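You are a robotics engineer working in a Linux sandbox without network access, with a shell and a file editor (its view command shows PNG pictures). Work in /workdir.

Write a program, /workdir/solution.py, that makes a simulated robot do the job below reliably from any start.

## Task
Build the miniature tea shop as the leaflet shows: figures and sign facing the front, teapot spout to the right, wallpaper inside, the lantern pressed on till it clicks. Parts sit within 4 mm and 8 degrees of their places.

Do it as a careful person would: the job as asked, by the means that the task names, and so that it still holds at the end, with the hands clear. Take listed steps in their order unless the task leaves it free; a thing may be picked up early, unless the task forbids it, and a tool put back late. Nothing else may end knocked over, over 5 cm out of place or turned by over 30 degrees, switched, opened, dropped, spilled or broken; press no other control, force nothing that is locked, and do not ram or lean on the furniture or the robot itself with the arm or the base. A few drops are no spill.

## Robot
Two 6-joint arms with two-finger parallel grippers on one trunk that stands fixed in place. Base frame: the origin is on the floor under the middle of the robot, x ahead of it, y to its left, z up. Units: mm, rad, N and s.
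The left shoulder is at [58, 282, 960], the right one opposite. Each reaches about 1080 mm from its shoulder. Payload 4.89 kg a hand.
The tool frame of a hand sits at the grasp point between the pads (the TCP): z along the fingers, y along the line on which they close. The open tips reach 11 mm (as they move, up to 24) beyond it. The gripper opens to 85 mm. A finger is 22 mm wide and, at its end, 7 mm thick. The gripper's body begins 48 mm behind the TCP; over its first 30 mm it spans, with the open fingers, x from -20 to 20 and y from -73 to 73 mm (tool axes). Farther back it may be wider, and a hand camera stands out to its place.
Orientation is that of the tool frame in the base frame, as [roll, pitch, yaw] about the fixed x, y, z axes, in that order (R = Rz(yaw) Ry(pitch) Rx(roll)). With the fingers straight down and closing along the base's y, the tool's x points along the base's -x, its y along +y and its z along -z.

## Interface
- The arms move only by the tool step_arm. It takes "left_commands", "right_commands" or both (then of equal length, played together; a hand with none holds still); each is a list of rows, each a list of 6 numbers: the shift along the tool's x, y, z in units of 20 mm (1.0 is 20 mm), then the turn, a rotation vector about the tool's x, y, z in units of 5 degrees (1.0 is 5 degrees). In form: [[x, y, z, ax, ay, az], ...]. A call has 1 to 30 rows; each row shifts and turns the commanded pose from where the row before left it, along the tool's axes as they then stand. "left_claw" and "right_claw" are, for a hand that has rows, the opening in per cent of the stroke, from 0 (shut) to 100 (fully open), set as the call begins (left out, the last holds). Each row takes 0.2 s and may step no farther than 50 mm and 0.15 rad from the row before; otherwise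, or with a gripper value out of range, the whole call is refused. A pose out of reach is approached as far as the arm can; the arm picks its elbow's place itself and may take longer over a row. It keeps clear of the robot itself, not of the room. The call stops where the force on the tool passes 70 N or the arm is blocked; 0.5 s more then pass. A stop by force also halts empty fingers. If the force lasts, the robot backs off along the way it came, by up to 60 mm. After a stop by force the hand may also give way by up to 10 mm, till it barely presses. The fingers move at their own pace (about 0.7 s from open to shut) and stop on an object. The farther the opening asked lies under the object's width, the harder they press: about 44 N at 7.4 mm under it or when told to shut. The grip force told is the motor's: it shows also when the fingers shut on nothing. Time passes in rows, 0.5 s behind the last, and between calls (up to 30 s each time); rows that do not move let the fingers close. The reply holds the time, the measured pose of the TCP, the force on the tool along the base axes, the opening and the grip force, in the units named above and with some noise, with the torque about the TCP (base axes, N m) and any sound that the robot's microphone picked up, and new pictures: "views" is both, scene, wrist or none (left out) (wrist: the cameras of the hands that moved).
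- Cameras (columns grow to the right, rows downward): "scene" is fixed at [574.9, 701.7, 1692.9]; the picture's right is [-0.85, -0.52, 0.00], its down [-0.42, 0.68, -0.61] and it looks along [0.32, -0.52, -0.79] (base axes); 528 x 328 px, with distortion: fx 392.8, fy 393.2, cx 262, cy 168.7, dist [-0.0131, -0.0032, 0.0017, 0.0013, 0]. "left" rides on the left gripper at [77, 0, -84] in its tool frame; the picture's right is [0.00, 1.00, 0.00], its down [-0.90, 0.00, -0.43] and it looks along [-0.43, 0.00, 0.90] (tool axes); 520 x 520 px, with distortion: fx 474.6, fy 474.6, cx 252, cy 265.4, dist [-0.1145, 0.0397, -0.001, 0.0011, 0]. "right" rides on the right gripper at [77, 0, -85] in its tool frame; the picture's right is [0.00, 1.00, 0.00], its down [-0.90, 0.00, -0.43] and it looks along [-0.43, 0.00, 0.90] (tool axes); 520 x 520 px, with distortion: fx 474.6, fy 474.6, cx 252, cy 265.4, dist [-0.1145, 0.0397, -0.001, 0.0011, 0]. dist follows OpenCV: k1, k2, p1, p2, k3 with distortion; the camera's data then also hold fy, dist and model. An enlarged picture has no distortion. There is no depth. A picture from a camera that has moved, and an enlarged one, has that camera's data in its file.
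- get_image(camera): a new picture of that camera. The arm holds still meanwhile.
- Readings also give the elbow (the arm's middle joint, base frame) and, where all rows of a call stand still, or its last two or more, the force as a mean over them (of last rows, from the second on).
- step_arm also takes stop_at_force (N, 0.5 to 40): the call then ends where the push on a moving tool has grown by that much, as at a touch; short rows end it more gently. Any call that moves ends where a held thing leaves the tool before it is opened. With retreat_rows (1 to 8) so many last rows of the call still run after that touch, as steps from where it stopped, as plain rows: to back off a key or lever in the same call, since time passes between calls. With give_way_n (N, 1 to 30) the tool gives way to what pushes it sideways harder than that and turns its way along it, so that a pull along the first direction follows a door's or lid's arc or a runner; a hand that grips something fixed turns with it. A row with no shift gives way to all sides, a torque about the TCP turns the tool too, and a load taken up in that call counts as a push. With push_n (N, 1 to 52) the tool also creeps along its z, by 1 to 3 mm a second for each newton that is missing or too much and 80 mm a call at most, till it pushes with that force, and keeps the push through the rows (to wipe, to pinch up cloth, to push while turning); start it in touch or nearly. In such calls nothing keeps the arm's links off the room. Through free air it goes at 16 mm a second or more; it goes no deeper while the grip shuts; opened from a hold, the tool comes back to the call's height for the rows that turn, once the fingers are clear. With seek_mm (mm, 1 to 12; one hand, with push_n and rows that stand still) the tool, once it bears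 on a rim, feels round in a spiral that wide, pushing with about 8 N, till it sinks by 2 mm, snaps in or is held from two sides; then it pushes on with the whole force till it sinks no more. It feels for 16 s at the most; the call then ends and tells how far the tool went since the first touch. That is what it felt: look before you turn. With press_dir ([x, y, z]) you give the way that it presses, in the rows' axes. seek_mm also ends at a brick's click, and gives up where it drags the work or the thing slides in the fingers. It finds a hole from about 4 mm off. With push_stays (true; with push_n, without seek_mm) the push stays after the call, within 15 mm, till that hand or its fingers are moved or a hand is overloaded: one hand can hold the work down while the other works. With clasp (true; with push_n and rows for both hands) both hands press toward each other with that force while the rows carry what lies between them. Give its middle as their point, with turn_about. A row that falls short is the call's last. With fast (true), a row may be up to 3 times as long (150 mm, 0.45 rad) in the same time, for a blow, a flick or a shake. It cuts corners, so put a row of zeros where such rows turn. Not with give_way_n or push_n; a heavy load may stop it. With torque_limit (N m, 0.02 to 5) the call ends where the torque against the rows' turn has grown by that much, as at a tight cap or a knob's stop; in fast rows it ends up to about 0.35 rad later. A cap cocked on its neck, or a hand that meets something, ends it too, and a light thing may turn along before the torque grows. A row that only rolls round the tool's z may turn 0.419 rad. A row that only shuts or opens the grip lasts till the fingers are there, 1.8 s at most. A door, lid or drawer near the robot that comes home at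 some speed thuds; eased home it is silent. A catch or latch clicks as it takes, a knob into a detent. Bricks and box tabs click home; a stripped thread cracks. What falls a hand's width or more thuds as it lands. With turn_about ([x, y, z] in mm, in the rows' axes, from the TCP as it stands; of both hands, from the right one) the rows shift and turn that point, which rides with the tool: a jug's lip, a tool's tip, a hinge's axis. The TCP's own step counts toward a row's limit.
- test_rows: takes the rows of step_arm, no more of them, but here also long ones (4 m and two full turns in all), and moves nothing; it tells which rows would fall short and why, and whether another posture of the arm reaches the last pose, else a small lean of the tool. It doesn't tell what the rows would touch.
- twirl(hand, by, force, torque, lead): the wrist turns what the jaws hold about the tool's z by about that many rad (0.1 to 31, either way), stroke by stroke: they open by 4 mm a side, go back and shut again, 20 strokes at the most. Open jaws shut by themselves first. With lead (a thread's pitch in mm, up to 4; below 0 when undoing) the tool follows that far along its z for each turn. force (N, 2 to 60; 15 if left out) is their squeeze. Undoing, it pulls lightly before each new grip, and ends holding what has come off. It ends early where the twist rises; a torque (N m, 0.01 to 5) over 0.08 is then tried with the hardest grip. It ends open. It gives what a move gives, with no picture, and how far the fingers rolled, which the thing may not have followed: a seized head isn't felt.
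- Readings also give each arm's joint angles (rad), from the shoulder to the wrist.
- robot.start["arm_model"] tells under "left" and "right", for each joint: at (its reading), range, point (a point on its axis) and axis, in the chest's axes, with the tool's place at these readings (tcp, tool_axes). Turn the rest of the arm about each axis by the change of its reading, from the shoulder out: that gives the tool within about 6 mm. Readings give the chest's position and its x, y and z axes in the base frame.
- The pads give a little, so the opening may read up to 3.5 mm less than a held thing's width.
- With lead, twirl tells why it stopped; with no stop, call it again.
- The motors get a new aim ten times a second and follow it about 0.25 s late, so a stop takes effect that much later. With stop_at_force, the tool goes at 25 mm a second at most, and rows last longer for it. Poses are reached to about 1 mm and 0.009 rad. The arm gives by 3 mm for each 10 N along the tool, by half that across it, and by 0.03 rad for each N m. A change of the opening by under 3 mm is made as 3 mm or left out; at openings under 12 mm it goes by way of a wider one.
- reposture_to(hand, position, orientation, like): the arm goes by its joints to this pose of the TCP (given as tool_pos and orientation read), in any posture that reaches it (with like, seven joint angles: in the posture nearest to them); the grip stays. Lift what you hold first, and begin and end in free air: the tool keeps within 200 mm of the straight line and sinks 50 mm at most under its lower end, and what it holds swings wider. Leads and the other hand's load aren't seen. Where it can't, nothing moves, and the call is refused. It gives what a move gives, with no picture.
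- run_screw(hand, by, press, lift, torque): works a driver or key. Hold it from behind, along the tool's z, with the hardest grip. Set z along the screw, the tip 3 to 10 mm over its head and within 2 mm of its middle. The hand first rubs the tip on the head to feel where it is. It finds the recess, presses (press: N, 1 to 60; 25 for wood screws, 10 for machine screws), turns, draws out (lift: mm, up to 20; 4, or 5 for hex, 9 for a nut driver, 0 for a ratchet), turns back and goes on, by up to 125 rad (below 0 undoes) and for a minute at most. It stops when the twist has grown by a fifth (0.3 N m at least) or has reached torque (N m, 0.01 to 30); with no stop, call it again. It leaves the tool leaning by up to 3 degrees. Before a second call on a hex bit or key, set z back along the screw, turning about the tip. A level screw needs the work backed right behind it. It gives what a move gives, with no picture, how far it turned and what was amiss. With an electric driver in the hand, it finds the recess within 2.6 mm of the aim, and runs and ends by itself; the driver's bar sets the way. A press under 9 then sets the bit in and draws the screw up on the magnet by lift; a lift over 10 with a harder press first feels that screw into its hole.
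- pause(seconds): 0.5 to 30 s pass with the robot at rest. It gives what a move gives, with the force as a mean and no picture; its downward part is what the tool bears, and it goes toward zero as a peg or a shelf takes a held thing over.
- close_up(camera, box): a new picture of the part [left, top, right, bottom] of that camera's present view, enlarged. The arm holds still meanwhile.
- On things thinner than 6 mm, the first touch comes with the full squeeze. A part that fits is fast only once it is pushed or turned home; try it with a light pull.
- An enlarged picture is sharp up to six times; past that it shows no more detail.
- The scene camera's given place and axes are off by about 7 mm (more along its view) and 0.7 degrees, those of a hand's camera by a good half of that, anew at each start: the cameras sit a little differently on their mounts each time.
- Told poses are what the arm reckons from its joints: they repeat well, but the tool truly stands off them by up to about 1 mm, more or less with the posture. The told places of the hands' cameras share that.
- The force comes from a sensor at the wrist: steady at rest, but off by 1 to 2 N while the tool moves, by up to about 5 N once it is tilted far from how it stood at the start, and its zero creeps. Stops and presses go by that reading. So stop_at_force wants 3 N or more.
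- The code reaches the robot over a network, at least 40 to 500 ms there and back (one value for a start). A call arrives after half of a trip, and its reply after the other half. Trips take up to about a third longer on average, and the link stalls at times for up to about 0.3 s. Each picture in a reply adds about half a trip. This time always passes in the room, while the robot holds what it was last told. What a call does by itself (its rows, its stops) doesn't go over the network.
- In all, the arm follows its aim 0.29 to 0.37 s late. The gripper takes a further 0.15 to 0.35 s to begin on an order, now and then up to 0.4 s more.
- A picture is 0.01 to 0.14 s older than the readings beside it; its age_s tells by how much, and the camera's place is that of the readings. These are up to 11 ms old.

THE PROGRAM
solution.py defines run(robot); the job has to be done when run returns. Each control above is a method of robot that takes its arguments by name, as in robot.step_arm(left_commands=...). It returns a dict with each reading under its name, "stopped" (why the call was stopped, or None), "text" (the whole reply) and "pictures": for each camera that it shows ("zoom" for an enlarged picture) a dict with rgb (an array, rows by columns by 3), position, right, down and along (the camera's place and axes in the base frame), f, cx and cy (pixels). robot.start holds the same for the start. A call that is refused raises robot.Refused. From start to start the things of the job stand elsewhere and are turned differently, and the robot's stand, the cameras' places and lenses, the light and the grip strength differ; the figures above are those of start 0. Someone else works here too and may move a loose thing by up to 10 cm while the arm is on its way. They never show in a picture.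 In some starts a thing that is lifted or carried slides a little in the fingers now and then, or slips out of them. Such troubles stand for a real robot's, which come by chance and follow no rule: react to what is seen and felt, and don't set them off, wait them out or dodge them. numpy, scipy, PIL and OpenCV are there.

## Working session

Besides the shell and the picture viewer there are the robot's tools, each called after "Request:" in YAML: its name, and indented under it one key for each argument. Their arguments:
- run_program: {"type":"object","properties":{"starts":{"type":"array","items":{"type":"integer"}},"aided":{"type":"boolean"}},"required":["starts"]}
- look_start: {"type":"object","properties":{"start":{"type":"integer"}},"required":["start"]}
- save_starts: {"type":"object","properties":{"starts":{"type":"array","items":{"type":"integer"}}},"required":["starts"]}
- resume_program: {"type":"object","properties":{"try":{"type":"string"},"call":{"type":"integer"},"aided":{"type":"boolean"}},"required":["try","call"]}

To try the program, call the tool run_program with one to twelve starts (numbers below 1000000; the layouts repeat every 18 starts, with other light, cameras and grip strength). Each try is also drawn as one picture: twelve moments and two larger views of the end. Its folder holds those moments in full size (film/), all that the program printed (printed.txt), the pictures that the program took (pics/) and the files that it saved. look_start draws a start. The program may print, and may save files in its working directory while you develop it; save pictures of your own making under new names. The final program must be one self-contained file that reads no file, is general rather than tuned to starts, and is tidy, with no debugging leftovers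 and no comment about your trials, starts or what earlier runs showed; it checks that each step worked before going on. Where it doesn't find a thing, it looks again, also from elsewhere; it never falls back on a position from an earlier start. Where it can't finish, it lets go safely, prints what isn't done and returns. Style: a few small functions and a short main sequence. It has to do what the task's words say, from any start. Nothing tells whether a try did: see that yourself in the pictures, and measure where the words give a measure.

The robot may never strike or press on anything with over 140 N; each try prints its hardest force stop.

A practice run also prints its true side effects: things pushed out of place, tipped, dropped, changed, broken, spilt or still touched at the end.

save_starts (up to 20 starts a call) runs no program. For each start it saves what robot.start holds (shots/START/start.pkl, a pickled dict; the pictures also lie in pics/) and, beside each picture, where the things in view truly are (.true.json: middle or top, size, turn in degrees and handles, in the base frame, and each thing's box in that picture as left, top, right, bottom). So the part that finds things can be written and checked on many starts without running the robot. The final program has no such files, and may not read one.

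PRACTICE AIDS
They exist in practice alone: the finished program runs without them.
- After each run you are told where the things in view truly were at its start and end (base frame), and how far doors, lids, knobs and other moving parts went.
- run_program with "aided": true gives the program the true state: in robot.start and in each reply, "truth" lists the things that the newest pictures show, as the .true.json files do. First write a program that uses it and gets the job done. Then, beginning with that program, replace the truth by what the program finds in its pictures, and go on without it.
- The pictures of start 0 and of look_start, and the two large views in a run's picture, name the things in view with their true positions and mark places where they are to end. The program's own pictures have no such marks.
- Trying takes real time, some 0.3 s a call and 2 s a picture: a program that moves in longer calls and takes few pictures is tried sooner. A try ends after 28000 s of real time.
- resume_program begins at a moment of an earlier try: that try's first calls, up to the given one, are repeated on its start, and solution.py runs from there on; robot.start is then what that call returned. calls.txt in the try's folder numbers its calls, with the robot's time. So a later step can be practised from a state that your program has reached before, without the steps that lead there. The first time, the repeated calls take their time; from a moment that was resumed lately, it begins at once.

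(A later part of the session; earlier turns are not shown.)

View /workdir/tmp/a.png

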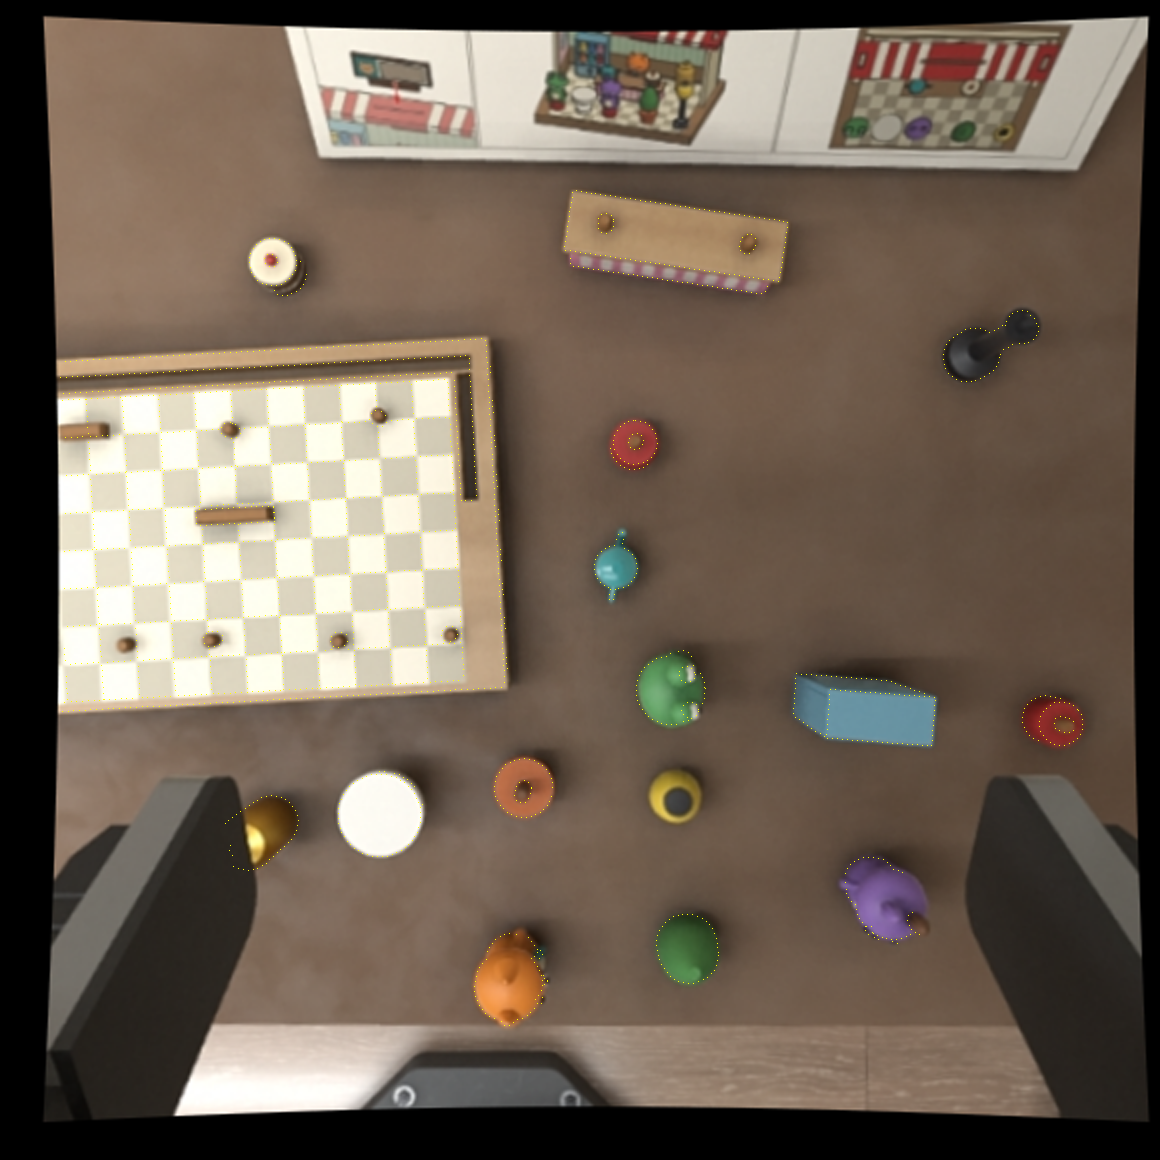

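```bash
cd /workdir; ls; ls runs src dev; wc -l src/* dev/*.py
```

```text
dev
pics
runs
shots
solution.py
src
start0
tmp
dev:
build.sh
e1.py
geo.py
leaf.py
lib0.py
lib1.py
mont.py
side.py
t.py
t1.py

runs:
002_start9
003_start9
004_start9
005_start9
006_start9
007_start9
008_start16
009_start18
009_start19
009_start20
010_start9
011_start21
011_start22
011_start23
011_start24
011_start25
011_start26
011_start28
011_start29

src:
00_head.py
10_models.py
20_vision.py
   67 src/00_head.py
  161 src/10_models.py
  170 src/20_vision.py
   30 dev/e1.py
   52 dev/geo.py
   18 dev/leaf.py
   90 dev/lib0.py
  103 dev/lib1.py
   14 dev/mont.py
   15 dev/side.py
   38 dev/t.py
    9 dev/t1.py
  767 total
```

```bash
cd /workdir; cat src/00_head.py src/10_models.py
```

```text
"""Builds the miniature tea shop in the leaflet's order.

Every thing is a small model of coloured convex pieces, fitted to the edges in the hand cameras' pictures.
A planner picks the hand and the grip for each part from the arms' reach and the room around the fingers.
Units are mm and degrees; a place is a 4 x 4 matrix; a thing's front is its -y side.
"""
from dataclasses import dataclass, field
from itertools import product

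import cv2
import numpy as np
from scipy.ndimage import gaussian_filter1d
from scipy.optimize import least_squares
from scipy.spatial.transform import Rotation

TABLE = 740.0


class Trouble(Exception):
    """A step did not work."""


# ---------------------------------------------------------------- geometry

def place(x=0.0, y=0.0, z=0.0, yaw=0.0, pitch=0.0, roll=0.0):
    matrix = np.eye(4)
    matrix[:3, :3] = Rotation.from_euler('xyz', [roll, pitch, yaw], degrees=True).as_matrix()
    matrix[:3, 3] = x, y, z
    return matrix


def twist(six):
    """The place given by a shift and a rotation vector."""
    matrix = np.eye(4)
    matrix[:3, :3] = Rotation.from_rotvec(six[3:], degrees=True).as_matrix()
    matrix[:3, 3] = six[:3]
    return matrix


def untwist(matrix):
    return np.r_[matrix[:3, 3], Rotation.from_matrix(matrix[:3, :3]).as_rotvec(degrees=True)]


def inv(matrix):
    return np.linalg.inv(matrix)


def apply(matrix, points):
    return np.asarray(points) @ matrix[:3, :3].T + matrix[:3, 3]


def raised(matrix, height):
    return place(z=height) @ matrix


def yaw_of(matrix):
    return np.degrees(np.arctan2(matrix[1, 0], matrix[0, 0]))


def lean_of(matrix):
    return np.degrees(np.arccos(np.clip(matrix[2, 2], -1, 1)))


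def wrap(angle, period=360):
    return (angle + period / 2) % period - period / 2


# ---------------------------------------------------------------- models of the things

COLOURS = dict(
    table=(120, 92, 78), white=(235, 232, 220), grey=(190, 185, 168), wood=(175, 135, 98), peg=(120, 80, 48),
    dark=(50, 35, 22), red=(175, 42, 42), clay=(180, 92, 55), trunk=(130, 85, 65), green=(70, 140, 70),
    purple=(135, 85, 180), orange=(220, 120, 45), teal=(50, 150, 155), blue=(85, 135, 160), yellow=(215, 180, 50),
    gold=(170, 125, 25), black=(45, 45, 48), pink=(185, 125, 150), cream=(205, 198, 170), cocoa=(105, 70, 55),
    mint=(150, 185, 150), panel=(110, 82, 48), shelf=(50, 70, 80), sky=(120, 170, 190))
LIT = 1.3  # how much brighter a level top is than the sides


@dataclass
class Piece:
    """A convex body, or with a normal a flat patch on the body listed before it."""
    colour: str
    points: np.ndarray
    normal: tuple = None
    light: float = 1.0


def ring(radius, z, x=0.0, y=0.0, count=32):
    angles = np.arange(count) * 2 * np.pi / count
    return np.c_[x + radius * np.cos(angles), y + radius * np.sin(angles), np.full(count, z)]


def lathe(colour, *profile, x=0.0, y=0.0, top=None):
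    """A turned body from (radius, height) pairs; top is the colour of its level top, if that shows."""
    body = [Piece(colour, np.vstack([ring(r, z, x, y) for r, z in profile]))]
    return body + ([Piece(top, ring(*profile[-1], x, y), (0, 0, 1), LIT)] if top else [])


def ball(colour, x, y, z, radius, height=None):
    angles = np.radians(np.arange(-82.5, 90, 15))
    count = 32 if radius > 10 else 12
    return [Piece(colour, np.vstack([ring(radius * np.cos(a), z + (height or radius) * np.sin(a), x, y, count)
                                     for a in angles]))]


def patch(colour, xs, ys, zs, normal, light=1.0):
    return [Piece(colour, np.array(list(product(xs, ys, zs)), float), normal, light)]


def block(colour, xs, ys, zs, top=True):
    return patch(colour, xs, ys, zs, None) + (patch(colour, xs, ys, zs[1:], (0, 0, 1), LIT) if top else [])


def rod(colour, start, end, radius):
    return [Piece(colour, np.vstack([ball(colour, *p, radius)[0].points[::3] for p in (start, end)]))]


def peg(x, y, z, top, colour='peg'):
    return lathe(colour, (4, z), (4, top - 2.2), (2.5, top), x=x, y=y)


def tab(colour, x, y, half, z, top, bevel=1.5):
    return [Piece(colour, np.array([(x + i * (half - cut), y + j * (4 - cut), h) for i in (-1, 1) for j in (-1, 1)
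                                    for cut, h in ((0, z), (0, top - 2.2), (bevel, top))]))]


def figure(colour):
    pieces = lathe(colour, (13.5, 0), (15, 5), (14.7, 9), (12.5, 18), (9, 25))
    pieces += [Piece('cream', ring(7.5, 0)[:, [0, 2, 1]] + (0, -14.3, 11.5), (0, -1, 0))]
    for side in (-1, 1):
        pieces += rod(colour, (side * 11, -2, 20), (side * 14.5, -4, 11), 2.5) + ball(colour, side * 14.5, -4, 11, 3.4)
    return pieces


def round_head(colour):
    return (ball(colour, 0, 0, 38, 18, 16) + ball('white', 0, -16.5, 34, 3.2, 2.5) + ball('black', 0, -19, 35.5, 1.7)
            + ball('black', -7.3, -16, 41, 2.2))


def wall(paper, half):
    front = (0, -1, 0)
    return (block('cream', (-half, half), (-4, 4), (0, 126))
            + patch('panel', (1 - half, half - 1), (-4,), (15, 49.5), front)
            + patch(paper, (1 - half, half - 1), (-4,), (49.5, 125.5), front))


def floor_pieces():
    up = (0, 0, 1)
    pieces = block('wood', (-140, 140), (-95, 95), (-22, 0)) + patch('white', (-118, 118), (-90, 74), (0,), up)
    xs, ys = np.linspace(-118, 118, 13), np.linspace(74, -90, 9)
    for i, j in product(range(12), range(8)):
        if (i + j) % 2 == 0:
            pieces += patch('grey', xs[i:i + 2], ys[j:j + 2], (0,), up)
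    pieces += patch('dark', (-130.3, 130.3), (77.7, 86.3), (0,), up)
    for side in (-1, 1):
        pieces += patch('dark', (side * 121.7, side * 130.3), (7.7, 76.3), (0,), up)
    for x, y in ((-108, -60), (-62, -60), (-16, -60), (52, -64), (112, -64), (0, 52), (80, 54)):
        pieces += peg(x, y, 0, 9)
    return pieces + tab('peg', -78, 55, 12, 0, 9) + tab('peg', 0, 6, 20, 0, 9)


def awning_pieces():
    up = (0, 0, 1)
    pieces = block('red', (-138, 138), (-26, 26), (0, 10))
    for side in (-1, 1):
        for x in (38, 66, 94):
            pieces += patch('white', (side * x, side * (x + 14)), (-26.4, 26.4), (10.3,), up)
            for y in (-1, 1):
                pieces += patch('grey', (side * x, side * (x + 14)), (y * 26.4,), (0, 10.3), (0, y, 0))
        pieces += patch('dark', (side * 121, side * 131), (-11, 11), (10,), up)
    return pieces + patch('dark', (-30.4, 30.4), (-2.8, 2.8), (10,), up)


def counter_pieces():
    pieces = block('pink', (-55, 55), (-14, 14), (0, 28), top=False) + block('wood', (-58, 58), (-16, 16), (28, 31))
    return pieces + peg(-38, 0, 31, 40) + peg(38, 0, 31, 40)


def frog_pieces():
    pieces = figure('green') + ball('green', 0, 0, 37, 18.3, 11)
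    for side in (-1, 1):
        pieces += (ball('green', side * 9.2, -5, 50, 6) + ball('white', side * 9.2, -8, 50.7, 4.3)
                   + ball('black', side * 9.2, -11, 51, 2.2) + ball('green', side * 11.5, -11, 1, 6, 1.2))
    return pieces


MODELS = {
    'floor': floor_pieces(),
    'rack': block('wood', (-140, 140), (-80, 80), (-22, 0)),
    'urn': lathe('gold', (15, 0), (15, 40), (11, 46), (2.5, 48)) + lathe('gold', (2.5, 48), (4, 54)),
    'cat': (figure('orange') + lathe('teal', (11.5, 21.5), (13, 23.5), (11.5, 25.5)) + round_head('orange')
            + rod('teal', (4, -12.5, 22), (6, -16, 12), 1.8)
            + lathe('orange', (5.5, 48), (0.7, 60), x=-10.5) + lathe('orange', (5.5, 48), (0.7, 60), x=10.5)),
    'dresser': (block('blue', (-26, 26), (-12, 12), (0, 73))
                + patch('shelf', (-23.5, 23.5), (-12,), (26, 70), (0, -1, 0))),
    'counter': counter_pieces(),
    'cake': (lathe('cocoa', (13, 0), (13, 7.5)) + lathe('cream', (13.1, 7.5), (13.1, 9)) +
             lathe('cocoa', (13, 9), (13, 17)) + lathe('cream', (13, 17), (13, 18.3), top='cream')
             + ball('red', 0, 0, 21, 3.4)),
    'teapot': (lathe('teal', (10.5, 0), (12, 11), (10.7, 17), (6, 21), (2, 22)) + lathe('teal', (2, 22), (3, 26))
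               + rod('teal', (-11, 0, 16), (-17.3, 0, 15.5), 1.4) + rod('teal', (-17.5, 0, 15), (-17.5, 0, 7), 1.4)
               + rod('teal', (-11, 0, 6), (-17.3, 0, 6.5), 1.4)
               + rod('teal', (11, 0, 8), (15.5, 0, 12.5), 1.7) + rod('teal', (15.5, 0, 12.5), (18, 0, 19.5), 1.7)),
    'stool': lathe('red', (13, 0), (13, 16.5), (12, 18), top='red') + peg(0, 0, 18, 27),
    'table': (lathe('grey', (14, 0), (14, 10), (6, 14)) + lathe('grey', (6, 14), (5, 28))
              + lathe('grey', (22, 28), (22, 36), top='grey')),
    'rabbit': (figure('purple') + round_head('purple') + ball('black', 7.3, -16, 41, 2.2)
               + ball('purple', -7.3, 0, 60.5, 4.4, 10) + ball('cocoa', 7.3, 0, 60.5, 4.4, 10)),
    'frog': frog_pieces(),
    'lamp post': (lathe('black', (14, 0), (14, 10), (6, 15)) + lathe('black', (6, 15), (5.3, 63))
                  + lathe('black', (5.3, 63), (8.3, 66)) + peg(0, 0, 66, 75, 'black')),
    'plant pot': (lathe('clay', (12, 0), (14.3, 18)) + lathe('clay', (16, 18), (16, 22), top='clay')
                  + peg(0, 0, 22, 41, 'trunk')),
    'lantern': (lathe('yellow', (9, 0), (13, 5), (14, 11), (12.7, 19), (8, 25))
                + lathe('black', (8, 25), (8, 28))),
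    'bush': lathe('green', (14, 0), (17, 5), (17, 9), (16, 20), (9.5, 34), (3, 44)),
    'long wall': wall('mint', 130) + patch('black', (-21, 21), (-4,), (82, 113), (0, -1, 0)),
    'short wall': (wall('pink', 34) + [Piece('cocoa', ring(20, 0)[:, [0, 2, 1]] + (0, -4, 87.5), (0, -1, 0)),
                                       Piece('sky', ring(17, 0)[:, [0, 2, 1]] + (0, -4, 87.5), (0, -1, 0))]
                   + tab('cream', 0, 0, 10, 126, 136, 2.2)),
    'awning': awning_pieces(),
    'sign': (block('cocoa', (-30, 30), (-2.5, 2.5), (0, 12), top=False)
             + block('cocoa', (-45, 45), (-2.5, 2.5), (12, 44))
             + patch('teal', (-42.3, -17), (-2.5,), (14, 42.3), (0, -1, 0))
             + patch('grey', (-17, 42.3), (-2.5,), (14, 42.3), (0, -1, 0))),
}
```

```bash
cd /workdir; cat src/20_vision.py; cat dev/t.py dev/t1.py
```

```text
# ---------------------------------------------------------------- vision

SIDE = 580  # of a straightened picture, px


def tone(rgb):
    """Two hues and the brightness, as logarithms, so that light and colour cast only add to them."""
    logs = np.log(np.asarray(rgb, np.float32) + 8)
    return logs @ np.float32([[1, 0, 0.13], [-1, -1, 0.13], [0, 1, 0.13]])


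def tip_reach(opening):
    """How far the finger tips stand beyond the TCP."""
    return np.sqrt(57 ** 2 - (opening / 2 - 5) ** 2) - 32.5


def finger_pieces(opening):
    half, tip = opening / 2, tip_reach(opening)
    pieces = []
    for side in (-1, 1):
        pieces += block('black', (-11, 11), (side * half, side * (half + 7.5)), (tip - 60, tip), top=False)
        pieces += block('black', (-8, 8), (side * half, side * (half + 14)), (tip - 60, tip - 5), top=False)
        pieces += block('black', (-15, 15), (side * half, side * (half + 33)), (tip - 60, tip - 36), top=False)
    return pieces


class View:
    """A hand camera's picture without its distortion, with the places of the camera and the fingers."""

    def __init__(self, picture, mount, tool, opening):
        self.f = picture['f']
        lens = np.array([[self.f, 0, picture['cx']], [0, picture['fy'], picture['cy']], [0, 0, 1]])
        ideal = np.array([[self.f, 0, SIDE / 2], [0, self.f, SIDE / 2], [0, 0, 1]])
        u, v = cv2.initUndistortRectifyMap(lens, np.array(picture['dist'], float), None, ideal, (SIDE, SIDE),
                                           cv2.CV_32FC1)
        height, width = picture['rgb'].shape[:2]
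        self.rgb = cv2.remap(picture['rgb'].astype(np.float32), u, v, cv2.INTER_LINEAR)
        self.shown = (u > 1) & (v > 1) & (u < width - 2) & (v < height - 2)
        self.tones = tone(cv2.GaussianBlur(self.rgb, (0, 0), 0.8))
        self.told = np.eye(4)
        self.told[:3] = np.c_[picture['right'], picture['down'], picture['along'], picture['position']]
        self.camera, self.tool, self.fingers = self.told @ mount, tool, finger_pieces(opening)

    def project(self, points, camera=None):
        camera = self.camera if camera is None else camera
        local = (np.asarray(points) - camera[:3, 3]) @ camera[:3, :3]
        return local[..., :2] / np.maximum(local[..., 2:], 1e-3) * self.f + SIDE / 2, local[..., 2]


def outlines(view, pieces, at, layer):
    """For each piece in view: its rank in painting, its outline in the picture and in space, and its tone."""
    eye, result, rank = view.camera[:3, 3], [], (layer, 0)
    for piece in pieces:
        points = apply(at, piece.points)
        if piece.normal is None:
            rank = (layer, -np.linalg.norm(points.mean(0) - eye))
        elif at[:3, :3] @ piece.normal @ (eye - points[0]) <= 0:
            continue
        pixels, depth = view.project(points)
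        if depth.min() > 10 and (pixels.max(0) > 0).all() and (pixels.min(0) < SIDE).all():
            hull = cv2.convexHull(pixels.astype(np.float32), returnPoints=False)[:, 0]
            result.append((rank, pixels[hull], points[hull], depth[hull],
                           tone(np.multiply(COLOURS[piece.colour], piece.light))))
    return result


def scenery(view, things, behind=False):
    """Outlines of the fingers and of the things; behind tells that the fingers hide nothing that is sought."""
    result = outlines(view, view.fingers, view.tool, 0.5 if behind else 2)
    for thing in things:
        result += outlines(view, MODELS[thing.kind], thing.at, int(thing.kind not in ('floor', 'rack')))
    return result


def paint(shapes):
    """A picture that holds the number of the foremost shape, or -1 for the table; and the tones by number."""
    labels = np.full((SIDE, SIDE), -1, np.int32)
    for i in sorted(range(len(shapes)), key=lambda i: shapes[i][0]):
        cv2.fillConvexPoly(labels, np.round(np.clip(shapes[i][1], -2e4, 2e4) * 16).astype(np.int32), i, shift=4)
    return labels, np.array([shape[4] for shape in shapes] + [tone(COLOURS['table'])])


def edge_marks(view, own, others):
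    """Points on the visible edges of the own shapes, the edges' normals and the steps in tone across them."""
    labels, tones = paint(own + others)
    labels[~view.shown] = -2
    ends = [np.vstack([np.roll(np.c_[s[1], s[2], s[3], np.full(len(s[3]), i)], shift, 0) for i, s in enumerate(own)])
            for shift in (0, -1)]
    along = ends[1][:, :2] - ends[0][:, :2]
    length = np.linalg.norm(along, axis=1) + 1e-9
    run = np.cumsum(length)
    spots = np.arange(1, run[-1], max(2.5, run[-1] / 2500))
    edge = np.searchsorted(run, spots)
    a, b, part = ends[0][edge], ends[1][edge], ((run[edge] - spots) / length[edge])[:, None]
    pixels = a[:, :2] * part + b[:, :2] * (1 - part)
    near = part / a[:, 5:6] / (part / a[:, 5:6] + (1 - part) / b[:, 5:6])
    points = a[:, 2:5] * near + b[:, 2:5] * (1 - near)
    normals = along[edge, ::-1] * (1, -1) / length[edge, None]
    inner, outer = (labels[tuple(np.clip(np.round(pixels + k * normals), 0, SIDE - 1).astype(int).T[::-1])]
                    for k in (-1.2, 2))
    steps = tones[inner] - tones[outer]
    keep = ((inner == a[:, 6]) & (outer > -2) & (np.linalg.norm(steps, axis=1) > 0.05)
            & (np.abs(pixels - SIDE / 2) < SIDE / 2 - 3).all(1))
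    return points[keep], pixels[keep], normals[keep], steps[keep]


def edge_offsets(view, pixels, normals, steps, reach):
    """How far along each normal the picture has an edge of the expected kind; nan where it has none."""
    offsets = np.arange(-reach - 3, reach + 4)
    lines = pixels[:, None] + offsets[:, None] * normals[:, None]
    across = (normals[:, ::-1] * (1, -1))[:, None]
    rgb = sum(cv2.remap(view.rgb, (lines + k * across).astype(np.float32), None, cv2.INTER_LINEAR)
              for k in (-1, 0, 1)) / 3
    slope = np.linalg.norm(gaussian_filter1d(rgb, 0.9, axis=1, order=1, mode='nearest'), axis=2)
    tones = tone(rgb)
    seen = tones[:, 1:-5] - tones[:, 5:-1]
    size = np.linalg.norm(steps, axis=1)[:, None]
    agreement = np.einsum('nkc,nc->nk', seen, steps) / size
    likeness = agreement / (np.linalg.norm(seen, axis=2) + 1e-6)
    before, here, after = slope[:, 2:-4], slope[:, 3:-3], slope[:, 4:-2]
    good = (here >= before) & (here > after) & (here > 1.2) & (likeness > 0.5) & (agreement > 0.2 * size)
    merit = good * np.minimum(agreement / size, 1) * likeness * np.exp(-0.7 * (offsets[3:-3] / reach) ** 2)
    best = (np.arange(len(pixels)), merit.argmax(1))
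    fine = 0.5 * (before - after)[best] / np.minimum((before - 2 * here + after)[best], -1e-6)
    return np.where(merit[best] > 0, offsets[3:-3][best[1]] + fine, np.nan)


def match_edges(view, pieces, at, others, reach):
    """Model points, normals and the picture's edge points that belong to them; and how many were sought."""
    own = outlines(view, pieces, at, 1)
    marks = edge_marks(view, own, others) if own else [[]]
    if not len(marks[0]):
        return np.zeros((0, 3)), np.zeros((0, 2)), np.zeros((0, 2)), 0
    points, pixels, normals, steps = marks
    offsets = edge_offsets(view, pixels, normals, steps, reach)
    hit = ~np.isnan(offsets)
    return apply(inv(at), points[hit]), normals[hit], (pixels + offsets[:, None] * normals)[hit], len(hit)


def misses(view, matches, at, camera=None):
    points, normals, found, _ = matches
    return ((view.project(apply(at, points), camera)[0] - found) * normals).sum(1)


def fit(sights, pieces, at, freedom, pivot=None, reaches=(10, 6, 3, 2)):
    """Moves a model onto the edges in the sights, pairs of a view and the other outlines in it.

    freedom tells how far it is likely to be off along and about the axes of pivot.
    Returns the place, the share of the model's edges that were found, and their number.
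    """
    pivot, freedom = at if pivot is None else pivot, np.asarray(freedom, float)
    rest, change = inv(pivot) @ at, np.zeros(6)
    for reach in reaches:
        matches = [match_edges(view, pieces, pivot @ twist(change) @ rest, others, reach) for view, others in sights]

        def errors(six):
            moved = pivot @ twist(six) @ rest
            return np.concatenate([misses(view, m, moved) for (view, _), m in zip(sights, matches)])

        error = errors(change)
        slopes = np.array([(errors(change + 0.01 * unit) - error) / 0.01 for unit in np.eye(6)]).T * freedom
        scaled, start = np.zeros(6), change / np.maximum(freedom, 1e-9)
        for width in np.array([1, 0.6, 0.4, 0.3, 0.25, 0.25]) * reach:
            weights = 0.25 / (width ** 2 + (error + slopes @ scaled) ** 2) ** 2 * width ** 2
            scaled = -np.linalg.solve(slopes.T * weights @ slopes + np.eye(6), slopes.T * weights @ error + start)
        change = change + scaled * freedom
    found = int((np.abs(errors(change)) < 1.2).sum())
    return pivot @ twist(change) @ rest, found / max(sum(m[3] for m in matches), 1), found


import sys, pickle, glob, time
from types import SimpleNamespace as NS
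src=''.join(open(f).read() for f in sorted(glob.glob('/workdir/src/*.py')))
open('/workdir/tmp/sol.py','w').write(src); sys.path.insert(0,'/workdir/tmp')
import sol
from sol import *
np.set_printoptions(suppress=True,precision=2,linewidth=200)
def load(f): return pickle.load(open(f,'rb'))
def toolof(r,h):
    a=np.degrees(r[h+'_orientation']); return place(*r[h+'_tool_pos'],a[2],a[1],a[0])
def oldview(f,mount=np.eye(4)):
    p=load(f); h=p['hand']; return View(p,mount,toolof(p['reading'],h),p['reading'][h+'_opening'])
KIND={'shop floor':'floor','tea urn':'urn','cat figure':'cat','frog figure':'frog','rabbit figure':'rabbit','long wall':'long wall','short wall':'short wall','striped awning':'awning','shop sign':'sign','slotted wall block':'rack'}
def truth_things(truth):
    out=[]
    for t in truth:
        k=t['name'].replace('miniature ','').replace('small ',''); k=KIND.get(k,k)
        if k not in MODELS: continue
        z=762 if k in('floor','rack') else t['foot_top_z'][0]
        out.append(NS(kind=k,at=place(*t['centre'][:2],z,t['yaw'])))
    return out
def draw(view,things,behind=False,colour=(0,255,255),im=None,s=2):
    if im is None: im=cv2.resize(np.clip(view.rgb,0,255).astype(np.uint8)[...,::-1],None,fx=s,fy=s,interpolation=cv2.INTER_CUBIC)
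    for t in things:
        own=outlines(view,MODELS[t.kind],t.at,1)
        if not own: continue
        oth=scenery(view,[o for o in things if o is not t],behind) if t.kind not in('floor','rack') else [ (( 1.5,0),)+x[1:] for x in scenery(view,[o for o in things if o is not t])]
        for p in edge_marks(view,own,oth)[1]:
            cv2.circle(im,tuple(int(round(v)) for v in (p+.5)*s-.5),0,colour,-1)
    return im
def crop(view,im,P,half,s=2,out=300):
    uv,d=view.project(np.array(P,float)); h=half*view.f/d*s; c=(uv+.5)*s
    k=out/(2*h); M=np.array([[-k,0,out/2+k*c[0]],[0,-k,out/2+k*c[1]]])
    return cv2.warpAffine(im,M,(out,out),flags=cv2.INTER_LINEAR)
def mont(ims,cols,f='/workdir/tmp/a.png'):
    ims=list(ims)
    while len(ims)%cols: ims.append(ims[0]*0)
    cv2.imwrite(f,np.vstack([np.hstack(ims[i:i+cols]) for i in range(0,len(ims),cols)]))
from t import *
d='/workdir/runs/011_start22/'
v=oldview(d+'s1.pkl'); things=truth_things(load(d+'s1.pkl')['truth'])
for t in things:
    t0=time.time()
    oth=scenery(v,[o for o in things if o is not t]) if t.kind!='floor' else scenery(v,[])
    at,sh,n=fit([(v,oth)],MODELS[t.kind],t.at,[10,10,0,0,0,10])
    print(t.kind,(at[:2,3]-t.at[:2,3]),round(wrap(yaw_of(at)-yaw_of(t.at)),1),round(sh,2),n,round(time.time()-t0,3)); t.at=at
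cv2.imwrite('/workdir/tmp/a.png',draw(v,things))
```

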